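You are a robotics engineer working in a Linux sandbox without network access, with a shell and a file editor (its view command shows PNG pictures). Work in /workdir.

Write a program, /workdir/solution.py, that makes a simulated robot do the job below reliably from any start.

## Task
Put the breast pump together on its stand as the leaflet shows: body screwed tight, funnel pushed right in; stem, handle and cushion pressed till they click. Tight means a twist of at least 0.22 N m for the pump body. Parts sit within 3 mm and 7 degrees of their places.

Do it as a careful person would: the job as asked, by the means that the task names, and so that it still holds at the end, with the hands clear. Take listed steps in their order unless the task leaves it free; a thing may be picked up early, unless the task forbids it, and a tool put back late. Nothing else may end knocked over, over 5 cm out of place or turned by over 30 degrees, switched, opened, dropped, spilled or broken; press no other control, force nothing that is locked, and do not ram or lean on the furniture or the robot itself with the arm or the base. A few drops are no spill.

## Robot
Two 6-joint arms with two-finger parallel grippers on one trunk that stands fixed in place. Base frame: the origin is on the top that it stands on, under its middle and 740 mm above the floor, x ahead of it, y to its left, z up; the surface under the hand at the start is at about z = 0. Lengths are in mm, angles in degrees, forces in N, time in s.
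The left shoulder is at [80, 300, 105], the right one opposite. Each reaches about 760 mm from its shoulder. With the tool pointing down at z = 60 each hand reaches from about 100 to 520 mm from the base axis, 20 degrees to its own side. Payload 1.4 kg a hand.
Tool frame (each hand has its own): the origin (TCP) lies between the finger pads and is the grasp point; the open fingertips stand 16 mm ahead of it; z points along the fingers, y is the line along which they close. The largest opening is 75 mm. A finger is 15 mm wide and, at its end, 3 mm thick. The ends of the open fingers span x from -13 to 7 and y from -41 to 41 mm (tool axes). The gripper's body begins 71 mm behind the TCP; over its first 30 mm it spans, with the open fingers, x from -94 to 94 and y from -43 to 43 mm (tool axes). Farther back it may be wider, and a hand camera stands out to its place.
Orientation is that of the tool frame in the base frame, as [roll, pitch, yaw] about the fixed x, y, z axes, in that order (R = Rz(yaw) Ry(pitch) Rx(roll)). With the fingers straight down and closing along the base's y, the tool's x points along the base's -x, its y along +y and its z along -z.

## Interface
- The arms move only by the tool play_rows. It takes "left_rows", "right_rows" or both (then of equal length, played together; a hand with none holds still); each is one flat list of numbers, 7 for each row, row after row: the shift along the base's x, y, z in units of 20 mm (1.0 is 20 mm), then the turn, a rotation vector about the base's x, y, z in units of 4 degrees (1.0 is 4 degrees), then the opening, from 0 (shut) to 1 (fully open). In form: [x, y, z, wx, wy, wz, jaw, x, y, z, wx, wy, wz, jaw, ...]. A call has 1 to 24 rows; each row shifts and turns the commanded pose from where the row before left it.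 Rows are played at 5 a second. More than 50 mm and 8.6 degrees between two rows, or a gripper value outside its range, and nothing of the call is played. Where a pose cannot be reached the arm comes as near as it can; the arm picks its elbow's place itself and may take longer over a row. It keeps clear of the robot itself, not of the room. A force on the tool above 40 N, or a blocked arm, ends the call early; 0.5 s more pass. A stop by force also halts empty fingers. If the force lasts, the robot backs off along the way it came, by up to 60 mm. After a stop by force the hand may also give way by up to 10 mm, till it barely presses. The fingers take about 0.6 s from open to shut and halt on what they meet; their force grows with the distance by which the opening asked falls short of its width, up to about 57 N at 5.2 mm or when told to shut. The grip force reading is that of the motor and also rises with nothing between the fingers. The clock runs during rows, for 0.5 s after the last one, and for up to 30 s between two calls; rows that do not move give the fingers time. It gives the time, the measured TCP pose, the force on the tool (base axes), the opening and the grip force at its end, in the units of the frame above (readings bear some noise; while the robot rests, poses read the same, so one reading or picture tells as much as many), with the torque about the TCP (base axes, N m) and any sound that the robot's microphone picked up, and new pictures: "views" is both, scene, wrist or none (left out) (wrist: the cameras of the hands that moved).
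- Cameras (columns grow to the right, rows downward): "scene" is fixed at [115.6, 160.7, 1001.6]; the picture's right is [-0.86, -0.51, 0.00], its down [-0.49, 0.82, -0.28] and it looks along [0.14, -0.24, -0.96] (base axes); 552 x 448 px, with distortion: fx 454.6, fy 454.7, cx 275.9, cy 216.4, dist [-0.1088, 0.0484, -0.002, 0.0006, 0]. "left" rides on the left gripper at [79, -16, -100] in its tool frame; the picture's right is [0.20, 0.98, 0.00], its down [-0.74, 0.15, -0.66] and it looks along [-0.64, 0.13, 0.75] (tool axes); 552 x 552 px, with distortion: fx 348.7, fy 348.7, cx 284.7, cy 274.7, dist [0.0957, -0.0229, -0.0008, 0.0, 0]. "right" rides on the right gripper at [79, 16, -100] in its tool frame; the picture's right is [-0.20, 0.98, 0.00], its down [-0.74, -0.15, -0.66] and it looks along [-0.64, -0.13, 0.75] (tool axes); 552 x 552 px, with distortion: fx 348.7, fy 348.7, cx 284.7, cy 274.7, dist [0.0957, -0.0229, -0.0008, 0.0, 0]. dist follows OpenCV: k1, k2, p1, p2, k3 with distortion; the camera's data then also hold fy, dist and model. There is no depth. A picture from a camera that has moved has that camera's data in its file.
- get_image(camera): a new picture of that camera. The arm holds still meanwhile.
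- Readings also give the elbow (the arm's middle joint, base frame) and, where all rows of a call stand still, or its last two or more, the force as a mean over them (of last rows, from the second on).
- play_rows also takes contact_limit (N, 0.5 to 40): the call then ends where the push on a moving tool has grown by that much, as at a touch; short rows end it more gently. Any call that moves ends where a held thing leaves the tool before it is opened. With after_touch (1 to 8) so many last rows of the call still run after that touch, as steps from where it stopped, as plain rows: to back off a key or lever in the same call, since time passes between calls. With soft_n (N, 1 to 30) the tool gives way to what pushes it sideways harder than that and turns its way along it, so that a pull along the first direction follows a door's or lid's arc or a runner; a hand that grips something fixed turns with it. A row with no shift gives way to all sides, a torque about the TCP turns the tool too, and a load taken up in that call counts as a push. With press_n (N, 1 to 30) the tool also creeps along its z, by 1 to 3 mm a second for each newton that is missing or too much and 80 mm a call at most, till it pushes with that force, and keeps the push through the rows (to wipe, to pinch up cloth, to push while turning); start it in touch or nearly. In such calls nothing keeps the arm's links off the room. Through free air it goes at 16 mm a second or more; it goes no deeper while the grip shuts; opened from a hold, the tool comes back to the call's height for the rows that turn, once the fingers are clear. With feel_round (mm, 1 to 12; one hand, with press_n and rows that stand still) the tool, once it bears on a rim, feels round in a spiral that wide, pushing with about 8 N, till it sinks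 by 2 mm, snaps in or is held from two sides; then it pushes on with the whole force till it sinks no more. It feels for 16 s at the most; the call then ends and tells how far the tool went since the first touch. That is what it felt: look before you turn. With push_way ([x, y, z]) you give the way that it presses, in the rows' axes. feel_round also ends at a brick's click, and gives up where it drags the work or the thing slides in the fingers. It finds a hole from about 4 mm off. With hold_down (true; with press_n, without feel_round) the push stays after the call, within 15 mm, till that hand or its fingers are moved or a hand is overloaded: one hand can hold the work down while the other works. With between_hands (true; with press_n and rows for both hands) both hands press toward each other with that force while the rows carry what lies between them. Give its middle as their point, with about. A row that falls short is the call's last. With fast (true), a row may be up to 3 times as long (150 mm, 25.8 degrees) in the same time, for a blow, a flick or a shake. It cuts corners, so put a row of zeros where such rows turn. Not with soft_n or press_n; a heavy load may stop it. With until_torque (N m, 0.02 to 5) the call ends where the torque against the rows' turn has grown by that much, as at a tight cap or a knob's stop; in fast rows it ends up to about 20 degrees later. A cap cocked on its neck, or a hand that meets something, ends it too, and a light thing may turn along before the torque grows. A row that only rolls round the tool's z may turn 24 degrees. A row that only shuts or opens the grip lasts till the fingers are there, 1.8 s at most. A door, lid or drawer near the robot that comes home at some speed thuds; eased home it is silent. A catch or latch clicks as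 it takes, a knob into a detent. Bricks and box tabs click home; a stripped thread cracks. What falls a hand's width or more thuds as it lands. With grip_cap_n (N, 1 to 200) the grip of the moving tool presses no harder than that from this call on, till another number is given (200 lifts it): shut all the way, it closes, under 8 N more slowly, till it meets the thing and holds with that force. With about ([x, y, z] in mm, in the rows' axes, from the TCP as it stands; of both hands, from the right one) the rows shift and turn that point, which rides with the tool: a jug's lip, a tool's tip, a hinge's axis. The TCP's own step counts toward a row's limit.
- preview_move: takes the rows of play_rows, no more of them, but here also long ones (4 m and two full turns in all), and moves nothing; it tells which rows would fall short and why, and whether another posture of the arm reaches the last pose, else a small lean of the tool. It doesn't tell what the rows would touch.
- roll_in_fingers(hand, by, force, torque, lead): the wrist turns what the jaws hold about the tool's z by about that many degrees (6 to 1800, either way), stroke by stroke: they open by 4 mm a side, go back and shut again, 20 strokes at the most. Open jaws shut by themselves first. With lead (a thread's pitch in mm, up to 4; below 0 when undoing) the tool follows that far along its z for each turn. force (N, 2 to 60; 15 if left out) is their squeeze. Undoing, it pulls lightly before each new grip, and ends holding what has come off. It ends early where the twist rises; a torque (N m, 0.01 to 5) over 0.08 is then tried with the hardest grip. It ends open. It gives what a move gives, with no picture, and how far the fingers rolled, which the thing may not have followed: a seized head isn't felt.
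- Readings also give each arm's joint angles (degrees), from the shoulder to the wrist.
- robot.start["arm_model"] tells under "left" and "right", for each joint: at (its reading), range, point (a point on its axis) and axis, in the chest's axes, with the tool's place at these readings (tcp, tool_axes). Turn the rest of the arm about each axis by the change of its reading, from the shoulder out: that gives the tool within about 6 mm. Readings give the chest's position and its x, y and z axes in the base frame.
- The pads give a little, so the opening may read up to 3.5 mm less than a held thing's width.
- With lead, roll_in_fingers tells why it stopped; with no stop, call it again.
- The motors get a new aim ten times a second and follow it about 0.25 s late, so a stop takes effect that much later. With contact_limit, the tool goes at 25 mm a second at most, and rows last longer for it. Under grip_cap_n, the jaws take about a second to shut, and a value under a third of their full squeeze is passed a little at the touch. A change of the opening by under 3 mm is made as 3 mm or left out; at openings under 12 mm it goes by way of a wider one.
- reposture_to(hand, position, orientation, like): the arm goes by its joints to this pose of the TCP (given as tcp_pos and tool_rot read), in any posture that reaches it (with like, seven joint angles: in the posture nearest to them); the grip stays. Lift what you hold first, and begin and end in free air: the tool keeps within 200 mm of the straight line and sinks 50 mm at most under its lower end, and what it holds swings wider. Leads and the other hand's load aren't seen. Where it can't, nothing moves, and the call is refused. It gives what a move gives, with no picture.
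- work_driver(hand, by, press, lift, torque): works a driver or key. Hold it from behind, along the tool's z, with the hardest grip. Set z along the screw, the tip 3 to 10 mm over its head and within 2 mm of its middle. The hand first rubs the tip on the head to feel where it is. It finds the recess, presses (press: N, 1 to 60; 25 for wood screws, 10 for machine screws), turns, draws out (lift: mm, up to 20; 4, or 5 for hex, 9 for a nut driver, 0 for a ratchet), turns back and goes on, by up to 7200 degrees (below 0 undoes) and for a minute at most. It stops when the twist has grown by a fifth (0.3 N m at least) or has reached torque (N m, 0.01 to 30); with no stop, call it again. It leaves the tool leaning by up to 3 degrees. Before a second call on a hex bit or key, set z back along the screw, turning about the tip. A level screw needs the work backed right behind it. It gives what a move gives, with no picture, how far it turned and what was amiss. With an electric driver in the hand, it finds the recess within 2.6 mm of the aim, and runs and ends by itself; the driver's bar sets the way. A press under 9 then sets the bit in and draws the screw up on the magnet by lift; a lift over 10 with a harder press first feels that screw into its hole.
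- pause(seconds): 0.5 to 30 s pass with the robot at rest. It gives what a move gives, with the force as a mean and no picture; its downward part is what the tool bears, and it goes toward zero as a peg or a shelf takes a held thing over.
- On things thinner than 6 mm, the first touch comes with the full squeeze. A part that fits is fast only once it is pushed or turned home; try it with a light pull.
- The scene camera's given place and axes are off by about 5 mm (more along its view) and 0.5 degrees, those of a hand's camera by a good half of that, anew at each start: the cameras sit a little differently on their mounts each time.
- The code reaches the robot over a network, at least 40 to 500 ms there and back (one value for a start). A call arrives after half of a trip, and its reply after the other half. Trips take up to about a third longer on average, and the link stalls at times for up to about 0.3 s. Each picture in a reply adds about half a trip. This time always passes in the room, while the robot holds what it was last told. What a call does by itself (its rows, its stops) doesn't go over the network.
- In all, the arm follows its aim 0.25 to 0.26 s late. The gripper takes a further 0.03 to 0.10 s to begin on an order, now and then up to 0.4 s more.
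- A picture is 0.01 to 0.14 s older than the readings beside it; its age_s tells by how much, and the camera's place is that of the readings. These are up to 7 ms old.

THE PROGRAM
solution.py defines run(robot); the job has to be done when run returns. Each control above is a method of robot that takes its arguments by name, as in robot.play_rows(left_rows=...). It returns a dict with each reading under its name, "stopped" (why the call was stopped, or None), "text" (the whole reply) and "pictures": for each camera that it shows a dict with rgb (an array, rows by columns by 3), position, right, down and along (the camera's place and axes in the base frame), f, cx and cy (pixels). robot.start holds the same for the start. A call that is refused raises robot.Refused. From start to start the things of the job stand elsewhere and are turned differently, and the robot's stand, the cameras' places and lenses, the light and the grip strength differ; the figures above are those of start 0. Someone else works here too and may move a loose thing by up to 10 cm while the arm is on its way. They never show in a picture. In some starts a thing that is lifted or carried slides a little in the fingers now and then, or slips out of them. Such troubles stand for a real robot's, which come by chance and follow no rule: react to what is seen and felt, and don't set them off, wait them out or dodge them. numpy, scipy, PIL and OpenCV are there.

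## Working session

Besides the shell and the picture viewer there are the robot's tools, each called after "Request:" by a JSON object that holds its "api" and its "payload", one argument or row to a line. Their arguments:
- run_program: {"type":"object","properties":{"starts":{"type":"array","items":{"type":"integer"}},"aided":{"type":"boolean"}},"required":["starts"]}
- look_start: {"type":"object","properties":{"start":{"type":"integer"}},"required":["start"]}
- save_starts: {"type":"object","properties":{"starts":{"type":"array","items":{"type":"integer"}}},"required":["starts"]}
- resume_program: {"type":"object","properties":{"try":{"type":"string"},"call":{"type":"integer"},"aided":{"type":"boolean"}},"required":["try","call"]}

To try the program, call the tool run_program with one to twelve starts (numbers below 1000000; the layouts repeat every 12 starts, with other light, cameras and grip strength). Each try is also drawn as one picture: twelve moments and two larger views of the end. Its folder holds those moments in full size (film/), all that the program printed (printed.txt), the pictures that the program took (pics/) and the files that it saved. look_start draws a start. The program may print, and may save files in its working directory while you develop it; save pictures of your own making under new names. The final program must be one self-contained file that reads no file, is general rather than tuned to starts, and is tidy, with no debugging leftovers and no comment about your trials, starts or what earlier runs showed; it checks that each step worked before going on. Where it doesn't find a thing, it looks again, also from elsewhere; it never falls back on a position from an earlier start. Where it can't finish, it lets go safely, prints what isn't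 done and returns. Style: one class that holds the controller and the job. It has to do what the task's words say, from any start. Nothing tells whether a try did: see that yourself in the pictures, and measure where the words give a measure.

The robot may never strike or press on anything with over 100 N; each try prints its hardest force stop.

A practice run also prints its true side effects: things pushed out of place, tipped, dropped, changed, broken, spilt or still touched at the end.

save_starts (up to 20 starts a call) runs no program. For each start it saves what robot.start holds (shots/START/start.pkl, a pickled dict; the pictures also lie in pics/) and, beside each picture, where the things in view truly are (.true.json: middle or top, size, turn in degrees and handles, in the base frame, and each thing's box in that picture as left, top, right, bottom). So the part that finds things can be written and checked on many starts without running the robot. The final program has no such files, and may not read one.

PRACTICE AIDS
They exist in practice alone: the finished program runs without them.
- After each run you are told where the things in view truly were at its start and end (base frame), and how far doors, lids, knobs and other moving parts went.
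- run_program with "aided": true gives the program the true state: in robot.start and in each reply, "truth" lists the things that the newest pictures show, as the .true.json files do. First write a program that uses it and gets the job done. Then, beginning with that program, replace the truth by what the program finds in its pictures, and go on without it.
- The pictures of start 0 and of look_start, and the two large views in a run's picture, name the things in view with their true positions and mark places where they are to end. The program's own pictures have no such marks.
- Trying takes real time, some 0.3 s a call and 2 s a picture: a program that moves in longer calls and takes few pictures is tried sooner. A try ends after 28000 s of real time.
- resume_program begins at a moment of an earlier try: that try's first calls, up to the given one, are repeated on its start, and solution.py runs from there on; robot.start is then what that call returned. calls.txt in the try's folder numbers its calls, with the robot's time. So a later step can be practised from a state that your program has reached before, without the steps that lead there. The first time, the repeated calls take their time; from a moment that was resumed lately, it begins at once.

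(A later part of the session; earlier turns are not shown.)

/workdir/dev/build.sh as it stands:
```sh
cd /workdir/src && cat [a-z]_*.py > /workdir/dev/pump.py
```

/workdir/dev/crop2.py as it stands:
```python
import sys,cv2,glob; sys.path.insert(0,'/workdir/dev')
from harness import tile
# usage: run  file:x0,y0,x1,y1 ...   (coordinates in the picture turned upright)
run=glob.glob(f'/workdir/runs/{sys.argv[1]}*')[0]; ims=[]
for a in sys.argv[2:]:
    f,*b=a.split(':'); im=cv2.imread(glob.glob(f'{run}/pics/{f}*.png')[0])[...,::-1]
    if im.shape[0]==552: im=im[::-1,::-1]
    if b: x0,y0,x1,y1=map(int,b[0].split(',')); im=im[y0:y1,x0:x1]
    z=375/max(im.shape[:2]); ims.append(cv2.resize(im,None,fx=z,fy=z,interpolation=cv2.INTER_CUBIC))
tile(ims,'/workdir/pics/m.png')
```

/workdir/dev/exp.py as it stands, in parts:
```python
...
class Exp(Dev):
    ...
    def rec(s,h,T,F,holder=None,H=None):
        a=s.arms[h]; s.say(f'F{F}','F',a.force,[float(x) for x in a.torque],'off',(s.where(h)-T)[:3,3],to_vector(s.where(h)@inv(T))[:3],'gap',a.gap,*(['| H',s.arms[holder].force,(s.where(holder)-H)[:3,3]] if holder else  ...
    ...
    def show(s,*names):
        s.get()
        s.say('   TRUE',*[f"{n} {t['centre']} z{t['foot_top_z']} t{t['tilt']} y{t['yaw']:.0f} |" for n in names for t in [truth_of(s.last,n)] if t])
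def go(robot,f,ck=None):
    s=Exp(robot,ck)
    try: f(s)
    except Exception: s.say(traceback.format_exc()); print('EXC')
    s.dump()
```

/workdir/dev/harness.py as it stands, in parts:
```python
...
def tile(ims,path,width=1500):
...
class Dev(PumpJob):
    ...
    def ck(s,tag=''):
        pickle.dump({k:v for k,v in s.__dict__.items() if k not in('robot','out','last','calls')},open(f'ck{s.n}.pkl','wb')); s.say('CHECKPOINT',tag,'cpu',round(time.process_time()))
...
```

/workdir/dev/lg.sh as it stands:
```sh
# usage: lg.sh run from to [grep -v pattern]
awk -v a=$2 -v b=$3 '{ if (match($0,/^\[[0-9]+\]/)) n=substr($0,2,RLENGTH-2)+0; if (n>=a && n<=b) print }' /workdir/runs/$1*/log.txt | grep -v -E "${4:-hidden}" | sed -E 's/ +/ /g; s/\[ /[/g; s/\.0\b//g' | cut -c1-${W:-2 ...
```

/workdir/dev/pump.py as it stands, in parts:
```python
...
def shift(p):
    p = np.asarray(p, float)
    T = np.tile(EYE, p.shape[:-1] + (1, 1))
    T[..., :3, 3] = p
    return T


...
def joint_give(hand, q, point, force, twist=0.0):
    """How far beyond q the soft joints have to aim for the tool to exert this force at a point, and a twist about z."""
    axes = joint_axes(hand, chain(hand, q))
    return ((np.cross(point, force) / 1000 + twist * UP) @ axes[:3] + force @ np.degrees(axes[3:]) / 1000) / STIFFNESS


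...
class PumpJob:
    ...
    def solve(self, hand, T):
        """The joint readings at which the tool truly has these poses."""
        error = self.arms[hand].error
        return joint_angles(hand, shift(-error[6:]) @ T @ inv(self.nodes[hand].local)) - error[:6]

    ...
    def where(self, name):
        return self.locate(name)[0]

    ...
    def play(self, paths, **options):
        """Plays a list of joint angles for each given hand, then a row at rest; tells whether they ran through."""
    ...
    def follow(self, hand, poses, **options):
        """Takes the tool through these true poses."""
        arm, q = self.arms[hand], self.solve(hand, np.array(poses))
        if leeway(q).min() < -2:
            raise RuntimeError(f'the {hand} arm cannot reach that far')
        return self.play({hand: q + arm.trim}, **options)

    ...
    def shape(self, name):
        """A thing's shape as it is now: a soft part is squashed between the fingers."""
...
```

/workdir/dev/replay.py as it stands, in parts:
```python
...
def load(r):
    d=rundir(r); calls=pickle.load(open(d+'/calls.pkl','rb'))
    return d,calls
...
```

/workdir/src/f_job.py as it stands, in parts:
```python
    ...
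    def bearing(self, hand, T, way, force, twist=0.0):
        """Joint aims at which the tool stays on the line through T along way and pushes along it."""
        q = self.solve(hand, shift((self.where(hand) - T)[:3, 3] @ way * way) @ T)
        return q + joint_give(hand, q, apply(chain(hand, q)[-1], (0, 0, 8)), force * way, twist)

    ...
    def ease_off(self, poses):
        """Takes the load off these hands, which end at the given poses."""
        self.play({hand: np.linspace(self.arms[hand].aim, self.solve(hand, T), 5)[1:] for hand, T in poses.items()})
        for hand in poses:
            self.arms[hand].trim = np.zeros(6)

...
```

View /workdir/start0/pics/000_scene.png

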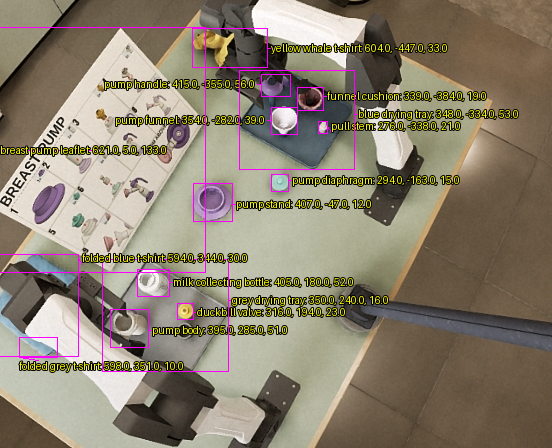

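View /workdir/runs/021_start0/film.png

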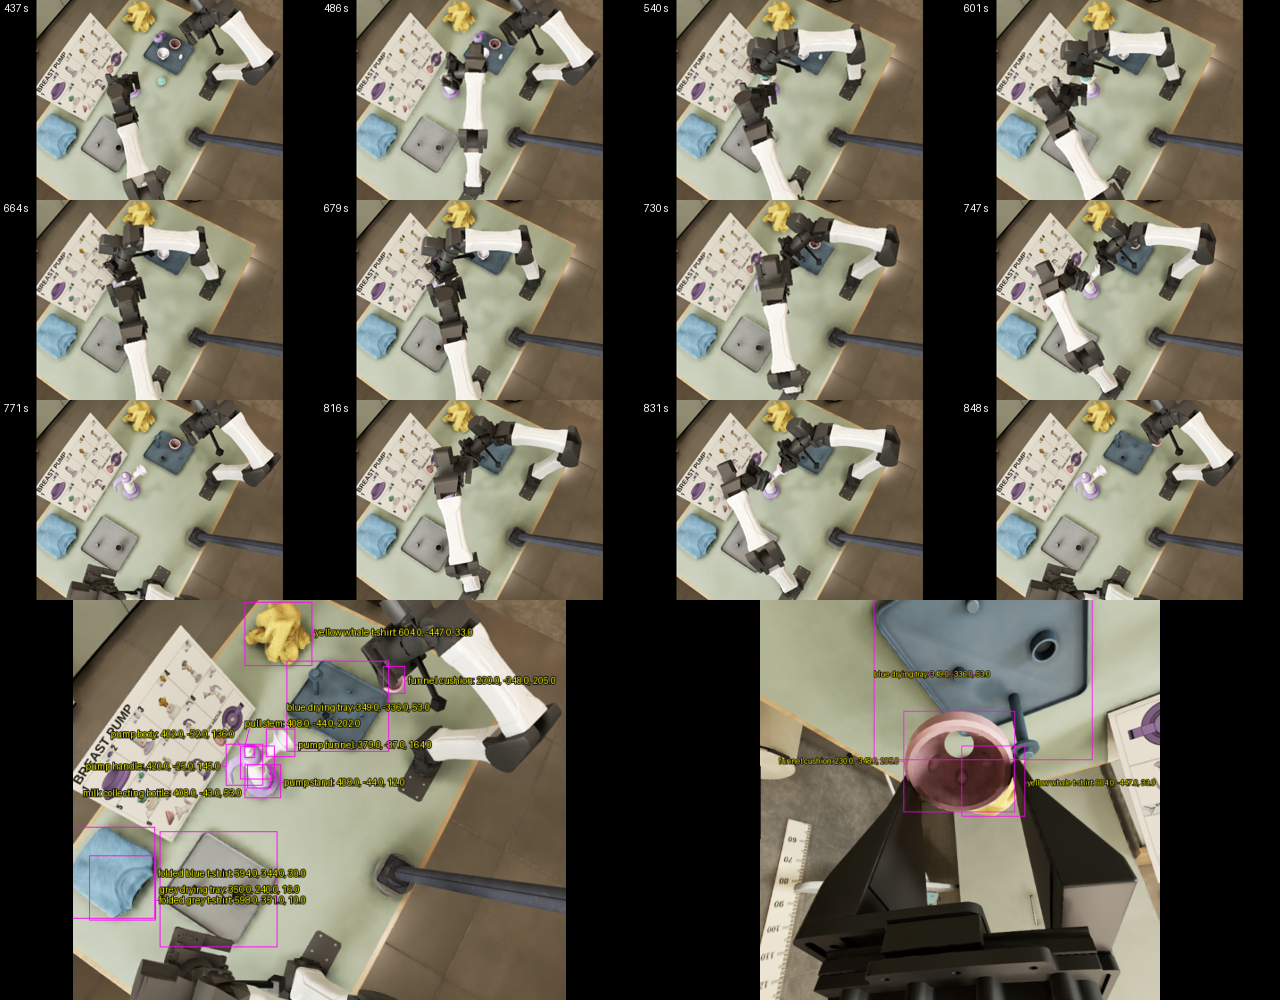

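```bash
cd /workdir; cat runs/021_start0/printed.txt | cut -c1-600; ls runs/021_start0/pics | tr '\n' ' '; ls pics; python3 -c "
import json
d=json.load(open('shots/0/pics/000_scene.true.json'))
print(d.keys())
for t in d['things']: print(t)
"
```

```text
537_scene.json 537_scene.png 540_right.json 540_right.png 542_right.json 542_right.png 545_right.json 545_right.png 552_right.json 552_right.png 555_right.json 555_right.png 557_left.json 557_left.png 562_right.json 562_right.png 563_left.json 563_left.png 569_scene.json 569_scene.png 575_scene.json 575_scene.png 579_right.json 579_right.png 582_scene.json 582_scene.png 585_right.json 585_right.png 587_right.json 587_right.png 590_right.json 590_right.png 596_right.json 596_right.png 598_right.json 598_right.png 600_left.json 600_left.png 606_right.json 606_right.png 607_left.json 607_left.png 621_scene.json 621_scene.png 623_left.json 623_left.png 625_left.json 625_left.png 630_scene.json 630_scene.png 637_scene.json 637_scene.png 641_right.json 641_right.png 646_scene.json 646_scene.png 649_right.json 649_right.png 651_right.json 651_right.png 654_right.json 654_right.png 661_right.json 661_right.png 663_right.json 663_right.png 665_left.json 665_left.png 671_right.json 671_right.png 672_left.json 672_left.png 682_scene.json 682_scene.png 684_left.json 684_left.png 686_left.json 686_left.png 689_scene.json 689_scene.png 696_scene.json 696_scene.png 700_right.json 700_right.png 705_scene.json 705_scene.png leaf0.png
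lefts.png
m.png
m2.png
rights.png
scenes0.png
scenes1.png
dict_keys(['time_s', 'things'])
{'name': 'pump stand', 'centre': [407.0, -47.0, 12.0], 'size': [92.0, 92.0, 24.0], 'yaw': -99.0, 'tilt': 0, 'foot_top_z': [0.0, 24.0], 'box': [193, 183, 232, 221]}
{'name': 'milk collecting bottle', 'centre': [405.0, 180.0, 52.0], 'size': [50.0, 50.0, 96.0], 'yaw': -90.0, 'tilt': 0, 'foot_top_z': [4.0, 100.0], 'box': [137, 269, 169, 296]}
{'name': 'duckbill valve', 'centre': [316.0, 194.0, 23.0], 'size': [33.0, 33.0, 37.0], 'yaw': -164.0, 'tilt': 0, 'foot_top_z': [4.0, 41.0], 'box': [177, 303, 193, 319]}
{'name': 'pump diaphragm', 'centre': [294.0, -163.0, 15.0], 'size': [41.0, 41.0, 30.0], 'yaw': -10.0, 'tilt': 0, 'foot_top_z': [0.0, 30.0], 'box': [271, 174, 288, 191]}
{'name': 'pump funnel', 'centre': [354.0, -282.0, 39.0], 'size': [61.0, 59.0, 70.0], 'yaw': -91.0, 'tilt': 0, 'foot_top_z': [4.0, 74.0], 'box': [271, 107, 297, 134]}
{'name': 'pump body', 'centre': [395.0, 285.0, 51.0], 'size': [81.0, 50.0, 94.0], 'yaw': -90.0, 'tilt': 0, 'foot_top_z': [4.0, 98.0], 'box': [110, 309, 148, 347]}
{'name': 'pull stem', 'centre': [276.0, -338.0, 21.0], 'size': [19.0, 19.0, 33.0], 'yaw': -91.0, 'tilt': 0, 'foot_top_z': [4.0, 37.0], 'box': [318, 121, 327, 133]}
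{'name': 'pump handle', 'centre': [415.0, -355.0, 56.0], 'size': [94.0, 49.0, 104.0], 'yaw': -91.0, 'tilt': 0, 'foot_top_z': [4.0, 108.0], 'box': [261, 74, 290, 96]}
{'name': 'funnel cushion', 'centre': [339.0, -384.0, 19.0], 'size': [59.0, 59.0, 29.0], 'yaw': -91.0, 'tilt': 0, 'foot_top_z': [4.0, 33.0], 'box': [297, 87, 323, 110]}
{'name': 'blue drying tray', 'centre': [348.0, -334.0, 53.0], 'size': [200.0, 220.0, 106.0], 'yaw': -91.0, 'tilt': 0, 'foot_top_z': [0.0, 106.0], 'box': [239, 70, 354, 169]}
{'name': 'grey drying tray', 'centre': [350.0, 240.0, 16.0], 'size': [200.0, 220.0, 31.0], 'yaw': -90.0, 'tilt': 0, 'foot_top_z': [0.0, 31.0], 'box': [102, 259, 228, 371]}
{'name': 'folded blue t-shirt', 'centre': [594.0, 344.0, 30.0], 'size': [180.0, 199.0, 20.0], 'yaw': 91.0, 'tilt': 0, 'foot_top_z': [20.0, 41.0], 'box': [-10, 254, 78, 356]}
{'name': 'folded grey t-shirt', 'centre': [598.0, 351.0, 10.0], 'size': [180.0, 199.0, 20.0], 'yaw': 89.0, 'tilt': 0, 'foot_top_z': [-2.0, 22.0], 'box': [19, 337, 57, 357]}
{'name': 'yellow whale t-shirt', 'centre': [604.0, -447.0, 33.0], 'corners': [[526.0, -492.0, 2.0], [691.0, -519.0, 15.0], [686.0, -379.0, 8.0], [534.0, -370.0, 6.0]], 'top_z': 103.0, 'own_corners': [[692.0, -412.0, 13.0], [610.0, -407.0, 2.0], [527.0, -379.0, 4.0], [639.0, -539.0, 1.0]], 'lies_open': 0.21, 'neck': [523.0, -485.0, 6.0], 'box': [192, 28, 267, 67]}
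{'name': 'breast pump leaflet', 'centre': [621.0, 5.0, 133.0], 'size': [420.0, 193.0, 265.0], 'yaw': -87.0, 'tilt': 0, 'foot_top_z': [0.0, 265.0], 'box': [-9, 27, 205, 272]}
```

```bash
cd /workdir; python3 dev/crop2.py 021 600_left 607_left 623_left 625_left 663_right 665_left 672_left 684_left 686_left 641_right 671_right 700_right
```

```text
(no output)
```

View /workdir/pics/m.png

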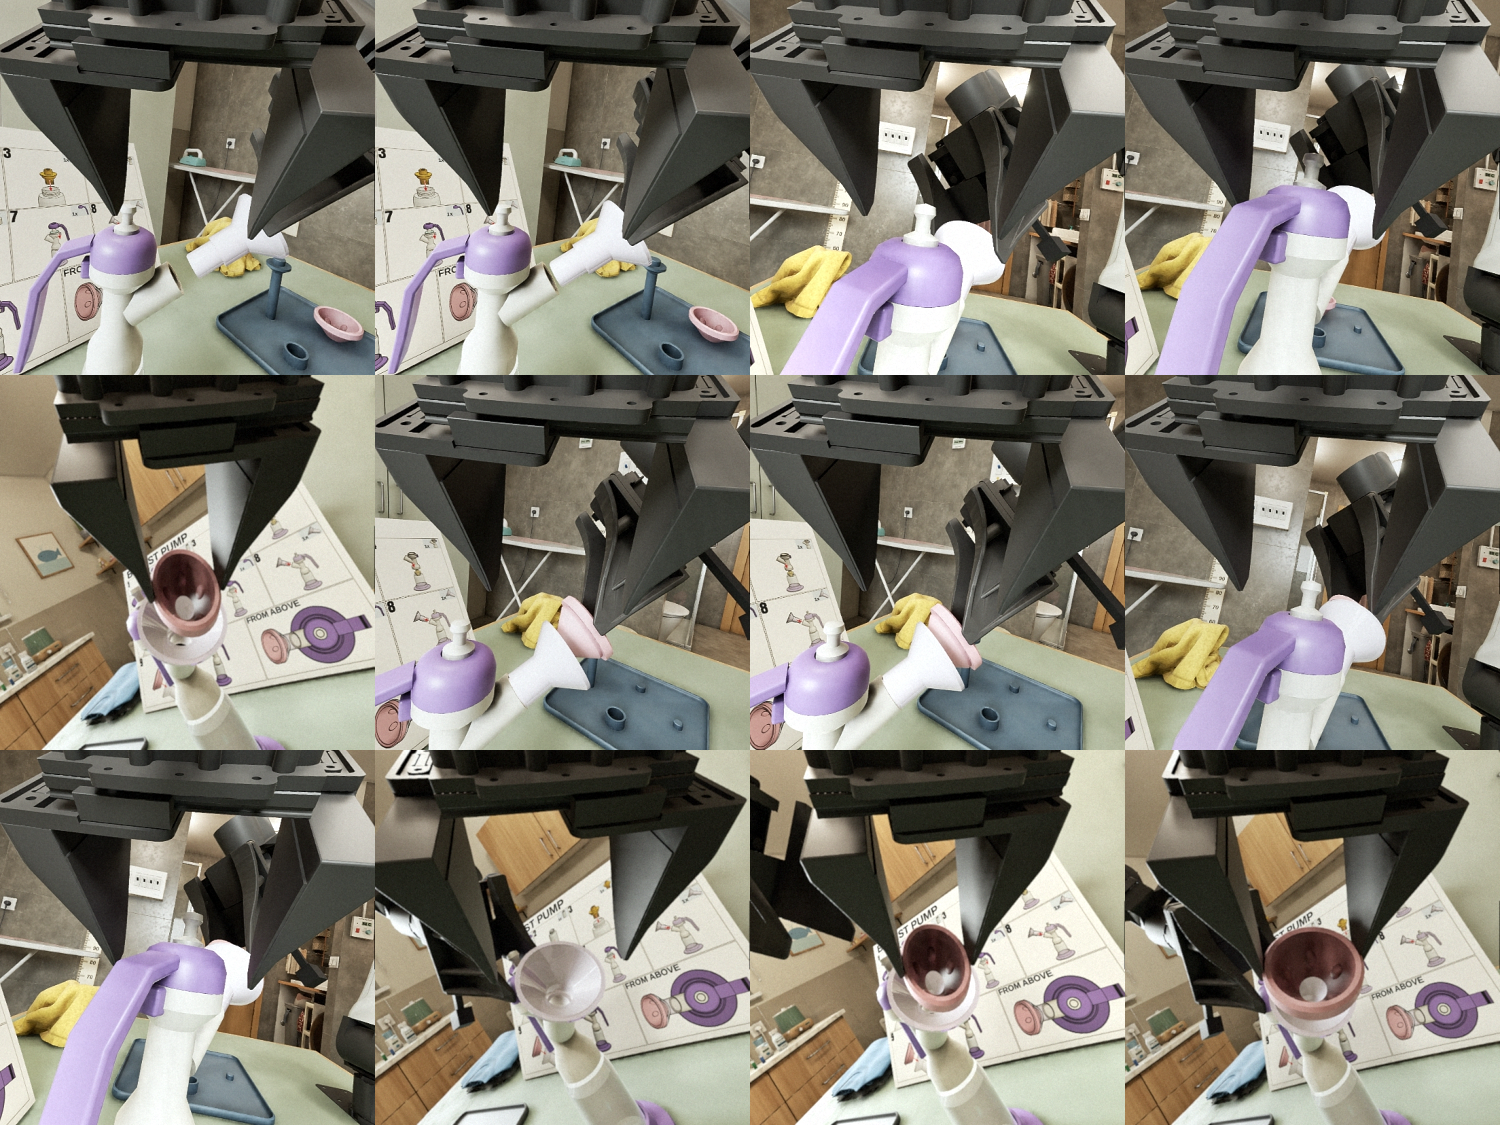

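```bash
cd /workdir; python3 - <<'E'
import cv2,glob,sys
sys.path.insert(0,'dev')
from harness import tile
def c(f,x0,y0,x1,y1,S=500):
    im=cv2.imread(glob.glob(f'runs/021_start0/pics/{f}*.png')[0])[::-1,::-1,::-1][y0:y1,x0:x1]
    z=S/max(im.shape[:2]); return cv2.resize(im,None,fx=z,fy=z,interpolation=cv2.INTER_CUBIC)
tile([c('665_left',130,320,360,550),c('672_left',130,320,360,550),c('607_left',130,280,400,550),c('641_right',330,150,552,400),c('641_right',180,240,360,420),c('700_right',170,220,380,430)],'pics/m.png')
E
```

```text
(no output)
```

View /workdir/pics/m.png

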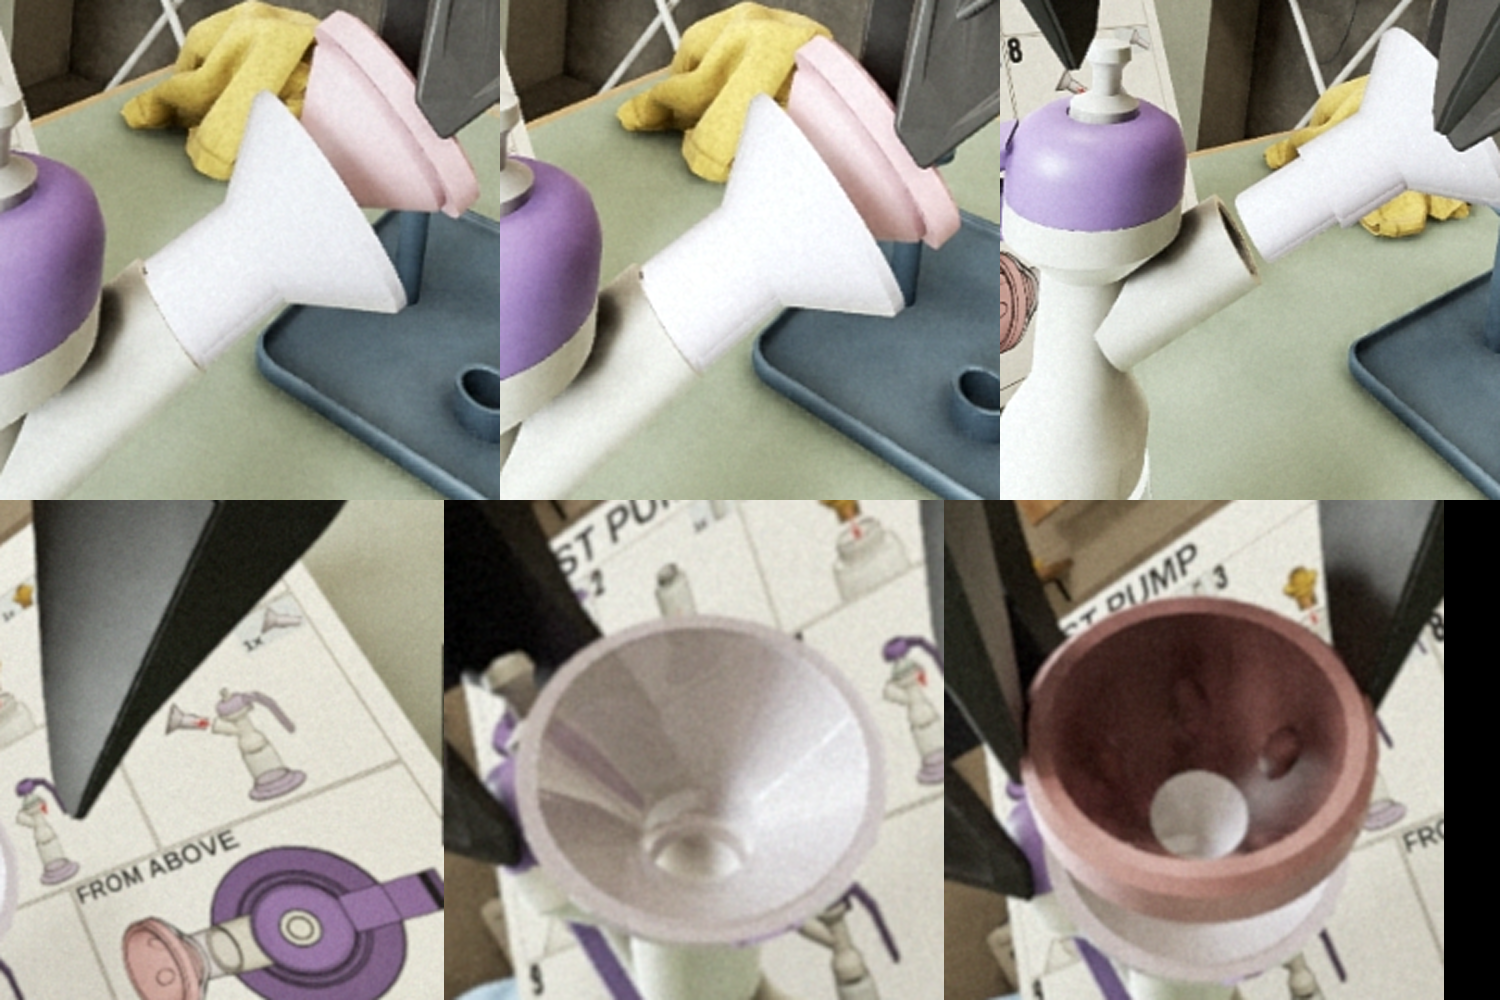

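View /workdir/pics/leaf0.png

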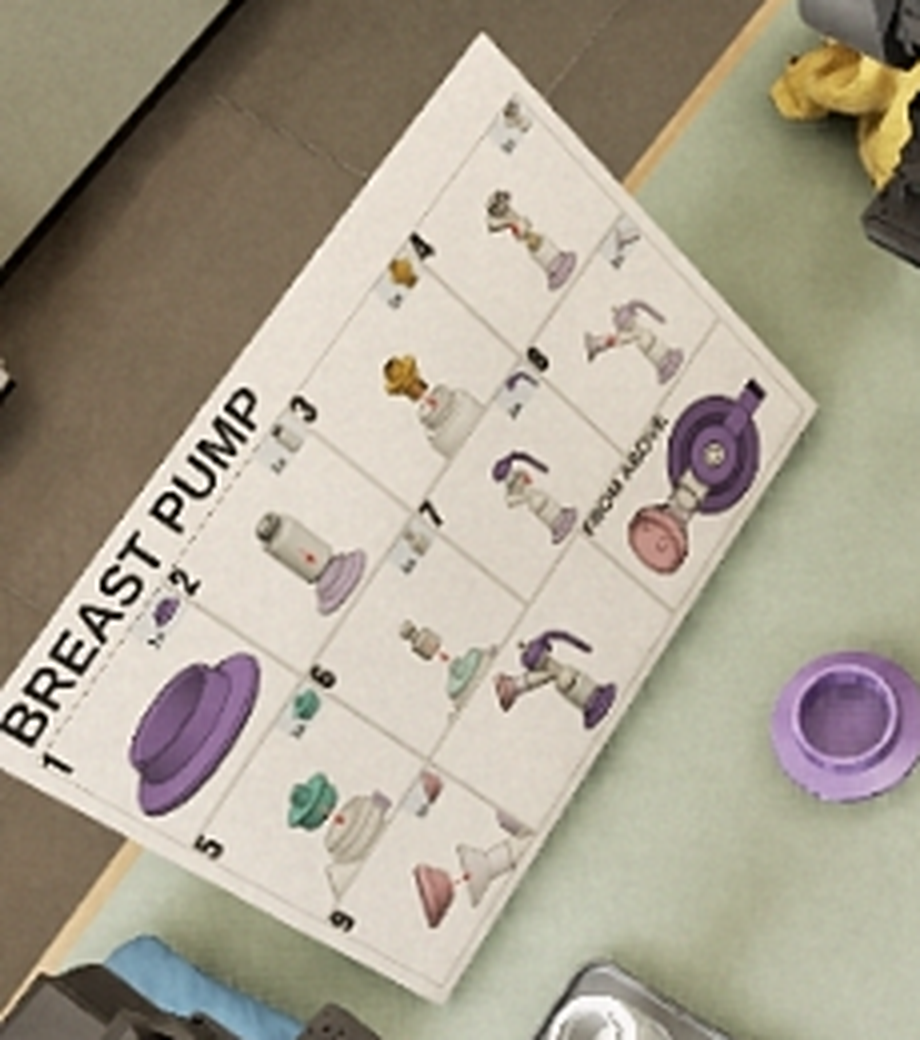

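```bash
cd /workdir; python3 - <<'E'
import cv2,glob,sys,numpy as np
sys.path.insert(0,'dev')
from harness import tile
def c(f,x0,y0,x1,y1,S=500,g=3):
    im=cv2.imread(glob.glob(f'runs/021_start0/pics/{f}*.png')[0])[::-1,::-1,::-1][y0:y1,x0:x1]
    im=((im/255.)**g*255).astype(np.uint8)
    z=S/max(im.shape[:2]); return cv2.resize(im,None,fx=z,fy=z,interpolation=cv2.INTER_CUBIC)
tile([c('585_right',150,280,400,530),c('587_right',150,250,400,500),c('590_right',150,220,400,470),c('600_left',250,280,440,440),c('607_left',240,280,440,440),c('555_right',100,300,450,552)],'pics/m.png')
E
```

```text
(no output)
```

View /workdir/pics/m.png

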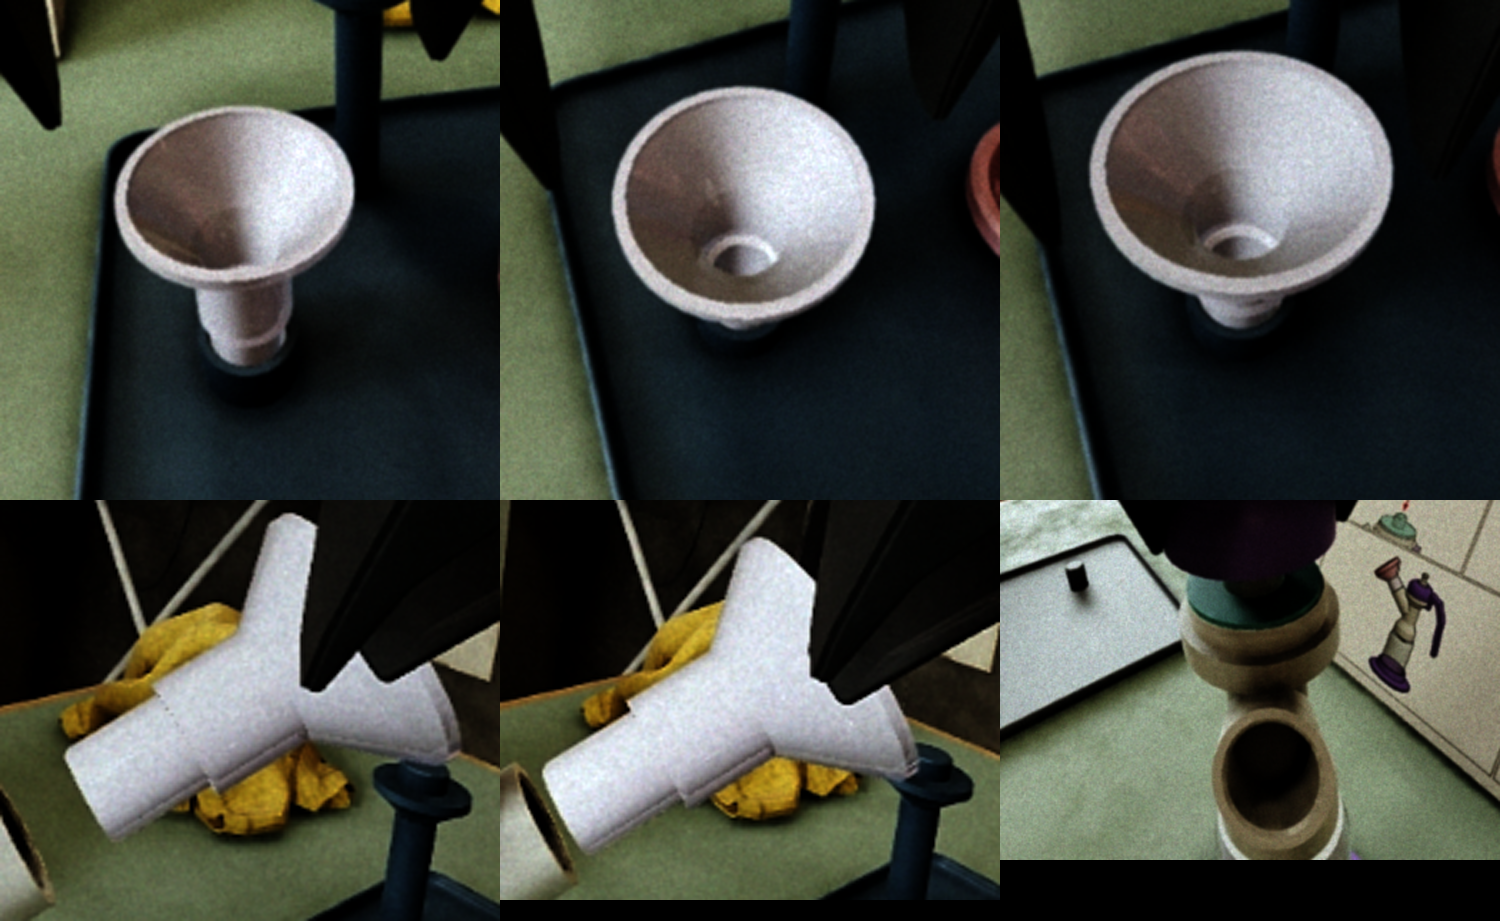

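```bash
cd /workdir; cat dev/shapefit.py dev/refit.py dev/replay.py; cat runs/021_start0/calls.txt | sed -n '1,3p;570,580p' | cut -c1-200
```

```text
from replay import *
def fitshape(build,p,obs,fix=(),reaches=(4,3,3,2,2,1.5,1.5,1.5),sig=2.):
    keys=[k for k in p if k not in fix]; p=dict(p); p0=dict(p); K=len(keys); n=len(obs)
    for reach in reaches:
        S=build(Record(**p)); Sd=[build(Record(**{**p,k:p[k]+0.02})) for k in keys]; rows=[]
        for i,ob in enumerate(obs):
            o=outline(ob.v,S,ob.C,ob.cover,step=1.5); off,clear=nearest_edges(ob.v,o,reach); J=edge_motion(ob.v,o,ob.C)
            F=np.zeros((len(off),K+6*n)); F[:,K+6*i:K+6*i+6]=J
            d=S.b-S.a; t=np.clip(((o.local[:,None]-S.a)*d).sum(2)/(d*d).sum(1),0,1); e=norm(S.a+t[...,None]*d-o.local[:,None],axis=2).argmin(1); t=t[np.arange(len(e)),e][:,None]
            for k,D in enumerate(Sd):
                if len(D.a)!=len(S.a) or np.abs(D.a-S.a).max()>.5: continue
                F[:,k]=((D.a[e]+(D.b[e]-D.a[e])*t-o.local)*J[:,3:]).sum(1)/0.02
            rows.append((F,off,o.weight*clear))
        F,off,w0=(np.concatenate(a) for a in zip(*rows)); x=np.zeros(K+6*n)
        info=np.r_[[1/sig**2]*K,np.tile([.05,.05,.05,.01,.01,.01],n)]; x0=np.r_[[p0[k]-p[k] for k in keys],np.zeros(6*n)]
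        for _ in range(5):
            w=w0/(1+((off-F@x)/(0.35*reach))**2)**2*0.15
            x=np.linalg.solve(F.T@(F*w[:,None])+np.diag(info),F.T@(w*off)+info*x0)
        for k,d in zip(keys,x): p[k]+=d
        for i,ob in enumerate(obs): ob.C=ob.C@to_pose(x[K+6*i:K+6*i+6])
    S=build(Record(**p))
    print({k:round(float(v),1) for k,v in p.items()},[float(round(refine(ob.v,S,ob.C,ob.C,np.eye(6)*100,ob.cover,(1.5,)).quality,2)) for ob in obs])
    return S
from shapefit import *
OBS=pickle.load(open('/workdir/dev/obs.pkl','rb')); logs={}
def get(name,n=14,far=260,scene=False):
    o=[x for x in OBS[name] if (scene or x.src[2]!='scene') and norm(apply(x.C,MID[name]))<far and x.q>.35]
    o=[o[i] for i in np.unique(np.linspace(0,len(o)-1,n).astype(int))]
    for x in o:
        if x.src[0] not in logs: logs[x.src[0]]=pickle.load(open(f'/workdir/runs/{x.src[0]}/log.pkl','rb'))
        x.v=make_view(logs[x.src[0]][x.src[1]]['pictures'][x.src[2]])
        x.cover=Record(balls=x.balls,solids=[(T@f,s) for m,T in x.others.items() for f,s in SHAPES[m].solids])
    return o
def rim(p,*fx):
    rims=[moved(prism([(d-p.w,0),(d+p.o,0),(d+p.o,p.h),(d-p.w,p.h)],w-12),rz(a)) for a,d,w in ((0,100,110),(90,110,100),(180,100,110),(270,110,100))]
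    return union(unseen(box(-96,96,106,0,4)),*rims,*[moved(s,shift((x,y,0))) for x,y,s in fx])
B={
'bottle':(lambda p:lathe([(0,0),(p.r0,0),(25,p.z0),(25,p.z1),(p.r2,p.z2),(p.rn,p.z3),(p.rn,96),(p.ri,96),(p.ri,81),(0,81)]),dict(r0=21.5,z0=3,z1=70,r2=23,z2=79.5,rn=15.9,z3=83,ri=13.5)),
'funnel':(lambda p:lathe([(p.ri,0),(p.r0,0),(p.r0,p.z0),(p.r1,p.z0),(p.r1,p.z1),(p.R,p.z2),(p.R,70),(p.r3,70),(p.r4,p.z4),(p.r4,p.z0+2),(p.ri,p.z0+2)]),dict(ri=7.8,r0=10.8,z0=26,r1=13.1,z1=47.5,R=29.6,z2=67.1,r3=26.4,r4=10.5,z4=48)),
'cushion':(lambda p:lathe([(p.ri,0),(p.r0,0),(p.r1,p.z1),(29.5,p.z1),(29.5,p.z2),(p.r3,29),(p.r4,29),(p.ri,p.z5)]),dict(ri=8.6,r0=10,r1=27,z1=21,z2=27.5,r3=29,r4=24.6,z5=9)),
'stand':(lambda p:lathe([(0,0),(46,0),(p.r1,p.z1),(p.r2,p.z2),(p.r4,24),(p.ri,24),(p.ri,p.zf),(0,p.zf)]),dict(r1=44.5,z1=6,r2=32.3,z2=11.1,r4=29.6,ri=26.7,zf=4)),
'handle':(lambda p:union(lathe([(21.8,0),(24.5,0),(24.5,p.z1),(p.r2,p.z2),(p.r3,p.z3),(p.r4,p.H),(p.ri,p.H),(p.ri,p.H-3),(21.8,9)]),bar((p.x0,p.a0),(p.x1,p.a1),p.t0,p.h),bar((p.x2,p.a2),(p.x3,p.a3),p.t,p.h),bar((p.x3,p.a3),(p.x4,p.a4),p.t,p.h)),dict(z1=10.7,r2=22.1,z2=17,r3=19.5,z3=20.1,r4=12,H=21.9,ri=9.8,x0=22,a0=13,x1=42,a1=7.5,t0=5.5,h=8.2,x2=41.3,a2=8,x3=59.8,a3=-23.3,t=5.5,x4=66.7,a4=-81)),
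'grey tray':(lambda p:rim(p,(p.x,p.y,cup(p.R,p.r,31))),dict(w=4,o=0,h=12,x=0,y=-55,R=15,r=12)),
'blue tray':(lambda p:rim(p,(-52,5,cup(p.R,p.r,p.H)),(-2,68,lathe([(0,4),(p.pr,4),(p.pr,106),(0,106)],30))),dict(w=4,o=0,h=12,R=14,r=11.3,H=13,pr=9.5)),
'leaflet':(lambda p:moved(prism([(-96.5,0),(96.5,0),(p.x,265)],210),rz(90)),dict(x=38.5)),
}
if __name__=='__main__':
    ims=[]
    for name in sys.argv[1:]:
        big='tray' in name or name=='leaflet'
        o=get(name,far=2000 if big else 340 if name=='stand' else 260,scene=big); print(name,len(o),end=' '); S=fitshape(*B[name],o,reaches=(8,6,5,4,3,2,2,1.5) if big else (4,3,3,2,2,1.5,1.5,1.5),sig=10 if big else 2)
        ims+=[draw(x.v,[(S,x.C,x.cover)],370,6) for x in o[::max(1,len(o)//4)][:4 if not big else 2]]
    tile(ims,'/workdir/pics/m.png')
from harness import *
import glob
def rundir(r): return glob.glob(f'/workdir/runs/{r}*')[0]
def load(r):
    d=rundir(r); calls=pickle.load(open(d+'/calls.pkl','rb'))
    return d,calls
def pic(d,calls,n,cam=None):
    P=calls[n][2]['pictures']; cam=cam or list(P)[0]; p=dict(P[cam])
    k=sum(1 for c in calls[1:n+1] if c[0]!='get_image'); fs=sorted(glob.glob(f'{d}/pics/*_{cam}*.png')); i=sum(1 for c in calls[:n] if cam in c[2].get('pictures',{}))
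    p['rgb']=cv2.imread(fs[i])[...,::-1].copy(); return p
def view(d,calls,n,cam=None):
    cam=cam or list(calls[n][2]['pictures'])[0]; v=make_view(pic(d,calls,n,cam)); v.camera=cam+' camera'; return v
class Replay:
    class Refused(Exception): pass
    def __init__(s,r):
        s.d,s.calls=load(r); s.n=0; s.start=s.get(0)
    def get(s,n):
        L=dict(s.calls[n][2]); L['pictures']={c:pic(s.d,s.calls,n,c) for c in L.get('pictures',{})}; return L
    def __getattr__(s,name):
        def f(**a):
            s.n+=1
            if s.n>=len(s.calls) or s.calls[s.n][0]!=name: raise KeyboardInterrupt(f'diverged at {s.n}')
            return s.get(s.n)
        return f
BARE=Record(balls=np.zeros((0,4)),solids=[])
1 0.6 s get_image
2 1.7 s get_image
3 2.2 s get_image
570 747.4 s play_rows
571 747.5 s get_image
572 748.8 s play_rows
573 750.0 s play_rows
574 751.3 s play_rows
575 752.5 s play_rows
576 753.8 s play_rows
577 755.0 s play_rows
578 755.1 s get_image
579 756.8 s play_rows
580 758.5 s play_rows
```

```bash
cd /workdir; cat > solution.py <<'E'
import sys; sys.path.insert(0,'/workdir/dev')
from exp import *
def f(s):
    h,o,name='right','left','funnel'
    H=s.where(o); T=s.where(h); way=-s.where(name)[:3,2]
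    def shot():
        s.show('bottle','body',name)
    def pull():
        P=s.where(h)
        for d in (2,4,7):
            s.follow(h,[shift(-d*way)@P]); s.rec(h,P,-d,o,H); shot()
        s.follow(h,[P]); s.follow(h,[P]); shot()
    pull()
    s.heard=''
    for force in (5,10,14,18,22,26,30,33):
        q=s.solve(o,H)
        s.play({h:[s.bearing(h,T,way,force)]*2,o:[q+joint_give(o,q,H[:3,3],0.8*force*H[:3,2])]*2}); s.rec(h,T,force,o,H)
        if force>20: shot()
    s.ease_off({h:T,o:H}); shot()
    pull()
    s.ck()
def run(robot): go(robot,f,'/workdir/runs/021_start0/ck571.pkl')
E
sh dev/build.sh; grep -n "get_image" runs/021_start0/calls.txt | tail -22 | cut -c1-80 | head -12; grep -n "CHECKPOINT" runs/021_start0/log.txt
```

```text
562:562 736.7 s get_image
564:564 740.4 s get_image
566:566 742.3 s get_image
571:571 747.5 s get_image
578:578 755.1 s get_image
582:582 760.2 s get_image
587:587 771.4 s get_image
590:590 775.4 s get_image
592:592 777.6 s get_image
595:595 780.4 s get_image
602:602 790.2 s get_image
604:604 795.7 s get_image
15:[506] CHECKPOINT  cpu 3
31:[524] CHECKPOINT  cpu 4
46:[553] CHECKPOINT  cpu 5
61:[571] CHECKPOINT  cpu 6
72:[587] CHECKPOINT  cpu 6
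87:[617] CHECKPOINT  cpu 8
98:[629] CHECKPOINT  cpu 9
109:[645] CHECKPOINT  cpu 9
```

Request:
{"api": "resume_program", "payload": {
  "try": "021_start0",
  "call": 571,
  "aided": true
}}

```text
start 0: the program ran to its end; ended at 771 s after 32 calls; force stops 1, the hardest at 40 N; side effects: pump handle is still touched; pump funnel is still touched; picture: runs/022_start0/film.png
truly, at the start (base frame, mm): pump stand middle [407.0, -47.0, 12.0], turned -99.0 degrees; milk collecting bottle middle [405.0, 180.0, 52.0], turned -90.0 degrees; duckbill valve middle [316.0, 194.0, 23.0], turned -164.0 degrees; pump diaphragm middle [294.0, -163.0, 15.0], turned -10.0 degrees; pump funnel middle [354.0, -282.0, 39.0], turned -91.0 degrees; pump body middle [395.0, 285.0, 51.0], turned -90.0 degrees; pull stem middle [276.0, -338.0, 21.0], turned -91.0 degrees; pump handle middle [415.0, -355.0, 56.0], turned -91.0 degrees; funnel cushion middle [339.0, -384.0, 19.0], turned -91.0 degrees; blue drying tray middle [348.0, -334.0, 53.0], turned -91.0 degrees; grey drying tray middle [350.0, 240.0, 16.0], turned -90.0 degrees; folded blue t-shirt middle [594.0, 344.0, 30.0], turned 91.0 degrees; folded grey t-shirt middle [598.0, 351.0, 10.0], turned 89.0 degrees; yellow whale t-shirt middle [604.0, -447.0, 33.0], its own corners (two of the hem, then the upper outer ends) [[692.0, -412.0, 13.0], [610.0, -407.0, 2.0], [527.0, -379.0, 4.0], [639.0, -539.0, 1.0]], the middle of its top edge [523.0, -485.0, 6.0], 21% lying open; breast pump leaflet middle [621.0, 5.0, 133.0], turned -87.0 degrees
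truly, at the end (base frame, mm): pump stand middle [408.0, -44.0, 12.0], turned -100.0 degrees; milk collecting bottle middle [409.0, -44.0, 53.0], turned 136.0 degrees; pump funnel middle [385.0, -86.0, 165.0], turned -42.0 degrees; pump body middle [406.0, -52.0, 135.0], turned 59.0 degrees; pull stem middle [413.0, -42.0, 201.0], turned -46.0 degrees; pump handle middle [423.0, -24.0, 144.0], turned 59.0 degrees; funnel cushion middle [339.0, -384.0, 19.0], turned -91.0 degrees; breast pump leaflet middle [621.0, 5.0, 133.0], turned -87.0 degrees; blue drying tray middle [348.0, -334.0, 53.0], turned -91.0 degrees; grey drying tray middle [350.0, 240.0, 16.0], turned -90.0 degrees; yellow whale t-shirt middle [604.0, -447.0, 33.0], its own corners (two of the hem, then the upper outer ends) [[692.0, -412.0, 13.0], [610.0, -407.0, 2.0], [527.0, -379.0, 4.0], [639.0, -539.0, 1.0]], the middle of its top edge [523.0, -485.0, 6.0], 21% lying open; folded blue t-shirt middle [594.0, 344.0, 30.0], turned 91.0 degrees
```

```bash
cd /workdir; W=260 sh dev/lg.sh 022 571 700
```

```text
[572] F-2 F [1.5 0.1 -0.3] [0.02, -0.03, 0.01] off [-0.1 -0.7 0.8] [0.1 -0.2 -0. ] gap 59 | H [2.7 -0.2 2.3] [-0.2 0.1 0.2]
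[573] TRUE bottle [409, -44, 54] z[5, 103] t2 y136 | body [405, -50, 137] z[88, 185] t2 y58 | funnel [384, -85, 167] z[116, 218] t55 y-41 |
[574] F-4 F [2.6 0.4 1.2] [-0.02, -0.05, -0.04] off [-0.9 -2.7 2.7] [-0.1 -0.2 -0.2] gap 59 | H [2.2 -1.1 2.2] [-0.3 0.1 0.2]
[575] TRUE bottle [409, -44, 54] z[5, 103] t2 y136 | body [405, -50, 137] z[88, 185] t2 y58 | funnel [383, -87, 168] z[117, 220] t55 y-41 |
[576] F-7 F [0.8 1.3 -2.1] [-0.03, -0.07, -0.06] off [-1.3 -4.7 3.3] [-0. -0.1 -0.2] gap 59 | H [2.3 -0.5 2.2] [-0.3 0.1 0.2]
[577] TRUE bottle [409, -44, 54] z[5, 103] t2 y136 | body [405, -50, 137] z[88, 185] t2 y58 | funnel [382, -88, 169] z[118, 221] t55 y-41 |
[580] TRUE bottle [409, -44, 54] z[5, 103] t2 y136 | body [405, -50, 137] z[88, 185] t2 y58 | funnel [384, -85, 167] z[116, 218] t55 y-41 |
[581] F5 F [-0.5 -1.2 2. ] [0, -0.01, -0.03] off [0.1 0. 0.3] [0. -0. 0.2] gap 59 | H [-3.7 1.8 0.6] [-1.2 -1.4 -0.9]
[582] F10 F [0.5 -4.6 5.5] [0.01, 0.06, -0.01] off [0.2 0.3 -0.6] [0. -0.1 0.1] gap 59 | H [-2.6 4.2 2.2] [-1.4 -2. -1.8]
[583] F14 F [-2.1 -6.1 7.1] [-0.02, -0.04, 0] off [0.2 0.3 -1. ] [0. -0. 0.] gap 59 | H [-2. 5.5 2.7] [-1.8 -2.9 -1.7]
[584] F18 F [-7.2 -10.3 7.7] [-0.05, -0.05, 0] off [0.3 0.7 -1.4] [-0.1 0.2 -0.3] gap 59 | H [-1.9 5.7 3.1] [-1.7 -3.3 -1.8]
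[585] F22 F [-6.9 -14.2 12.6] [-0.12, 0.06, -0.01] off [-0.1 1. -2. ] [-0.1 0.2 -0.4] gap 59 | H [1.9 7.2 7.5] [-2.1 -4. -2. ]
[586] TRUE bottle [409, -44, 53] z[4, 102] t2 y136 | body [406, -51, 136] z[87, 184] t2 y59 | funnel [385, -86, 165] z[114, 217] t55 y-42 |
[587] F26 F [-8.3 -13.4 13.8] [-0.16, 0.15, -0.05] off [0.6 1. -3.5] [-0.2 0.2 -0.3] gap 59 | H [4.2 8. 10.2] [-2.5 -4.6 -2.1]
[588] TRUE bottle [409, -44, 53] z[4, 102] t2 y136 | body [406, -51, 136] z[87, 184] t2 y59 | funnel [385, -86, 165] z[114, 217] t54 y-42 |
[589] F30 F [-8.1 -15.3 14.1] [-0.17, 0.05, -0.15] off [0.7 1.3 -5.1] [-0.4 0.4 -0.5] gap 59 | H [1.5 10.4 9.9] [-3.1 -5.6 -2.6]
[590] TRUE bottle [409, -44, 53] z[4, 102] t2 y136 | body [406, -51, 135] z[87, 184] t2 y59 | funnel [385, -86, 165] z[114, 216] t54 y-42 |
[591] F33 F [-10.3 -17.6 17.7] [-0.13, 0.05, -0.05] off [1.3 1.9 -5.2] [-0.4 0.5 -0.5] gap 59 | H [2.3 13. 11.8] [-3.1 -5.9 -2.5]
[592] TRUE bottle [409, -44, 53] z[4, 102] t2 y136 | body [406, -51, 135] z[87, 184] t2 y59 | funnel [386, -86, 165] z[114, 216] t53 y-42 |
[593] ! play_rows stopped in row 1 (right hand): the force on the tool passed its limit at 40 N (the readings are from after the stop); the commanded pose is now the measured one ['stops so far: 1, the hardest at 40 N', 'stopped in row 1 (right hand): the forc
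[594] TRUE bottle [409, -44, 53] z[4, 102] t2 y136 | body [406, -51, 136] z[87, 184] t2 y59 | funnel [386, -86, 165] z[114, 217] t54 y-42 |
[595] ! play_rows None ['stops so far: 1, the hardest at 40 N']
[595] F-2 F [-5.9 -8.4 6.8] [-0.03, -0.09, -0.04] off [-0.2 -0.2 0.2] [0.1 -0.1 -0. ] gap 59 | H [1.4 3.1 4.7] [-1.1 -3.9 -1.1]
[596] TRUE bottle [409, -44, 53] z[4, 102] t2 y136 | body [406, -51, 136] z[87, 184] t2 y59 | funnel [386, -86, 165] z[114, 217] t54 y-42 |
[597] ! play_rows None ['stops so far: 1, the hardest at 40 N']
[597] F-4 F [-0.3 -1.6 3.7] [0.05, -0.05, -0.09] off [-0.2 -1.3 0.3] [0.1 -0.2 -0. ] gap 59 | H [1. 2.1 3.4] [-1.2 -4.1 -1.1]
[598] TRUE bottle [409, -44, 53] z[4, 102] t2 y136 | body [406, -52, 136] z[87, 184] t2 y59 | funnel [385, -87, 165] z[114, 217] t54 y-42 |
[599] ! play_rows None ['stops so far: 1, the hardest at 40 N']
[599] F-7 F [0.6 1. 0.5] [0.07, -0.1, -0.04] off [-0.5 -2.7 1. ] [0. -0.3 0. ] gap 59 | H [0. 1.7 2.1] [-1.4 -4.8 -0.9]
[600] TRUE bottle [409, -44, 53] z[4, 102] t1 y136 | body [406, -52, 136] z[88, 184] t1 y58 | funnel [385, -87, 166] z[114, 217] t54 y-42 |
[601] ! play_rows None ['stops so far: 1, the hardest at 40 N']
[602] ! play_rows None ['stops so far: 1, the hardest at 40 N']
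[603] TRUE bottle [409, -44, 53] z[4, 102] t2 y136 | body [406, -52, 135] z[87, 184] t2 y59 | funnel [385, -86, 165] z[114, 216] t54 y-42 |
[603] CHECKPOINT cpu 1
```

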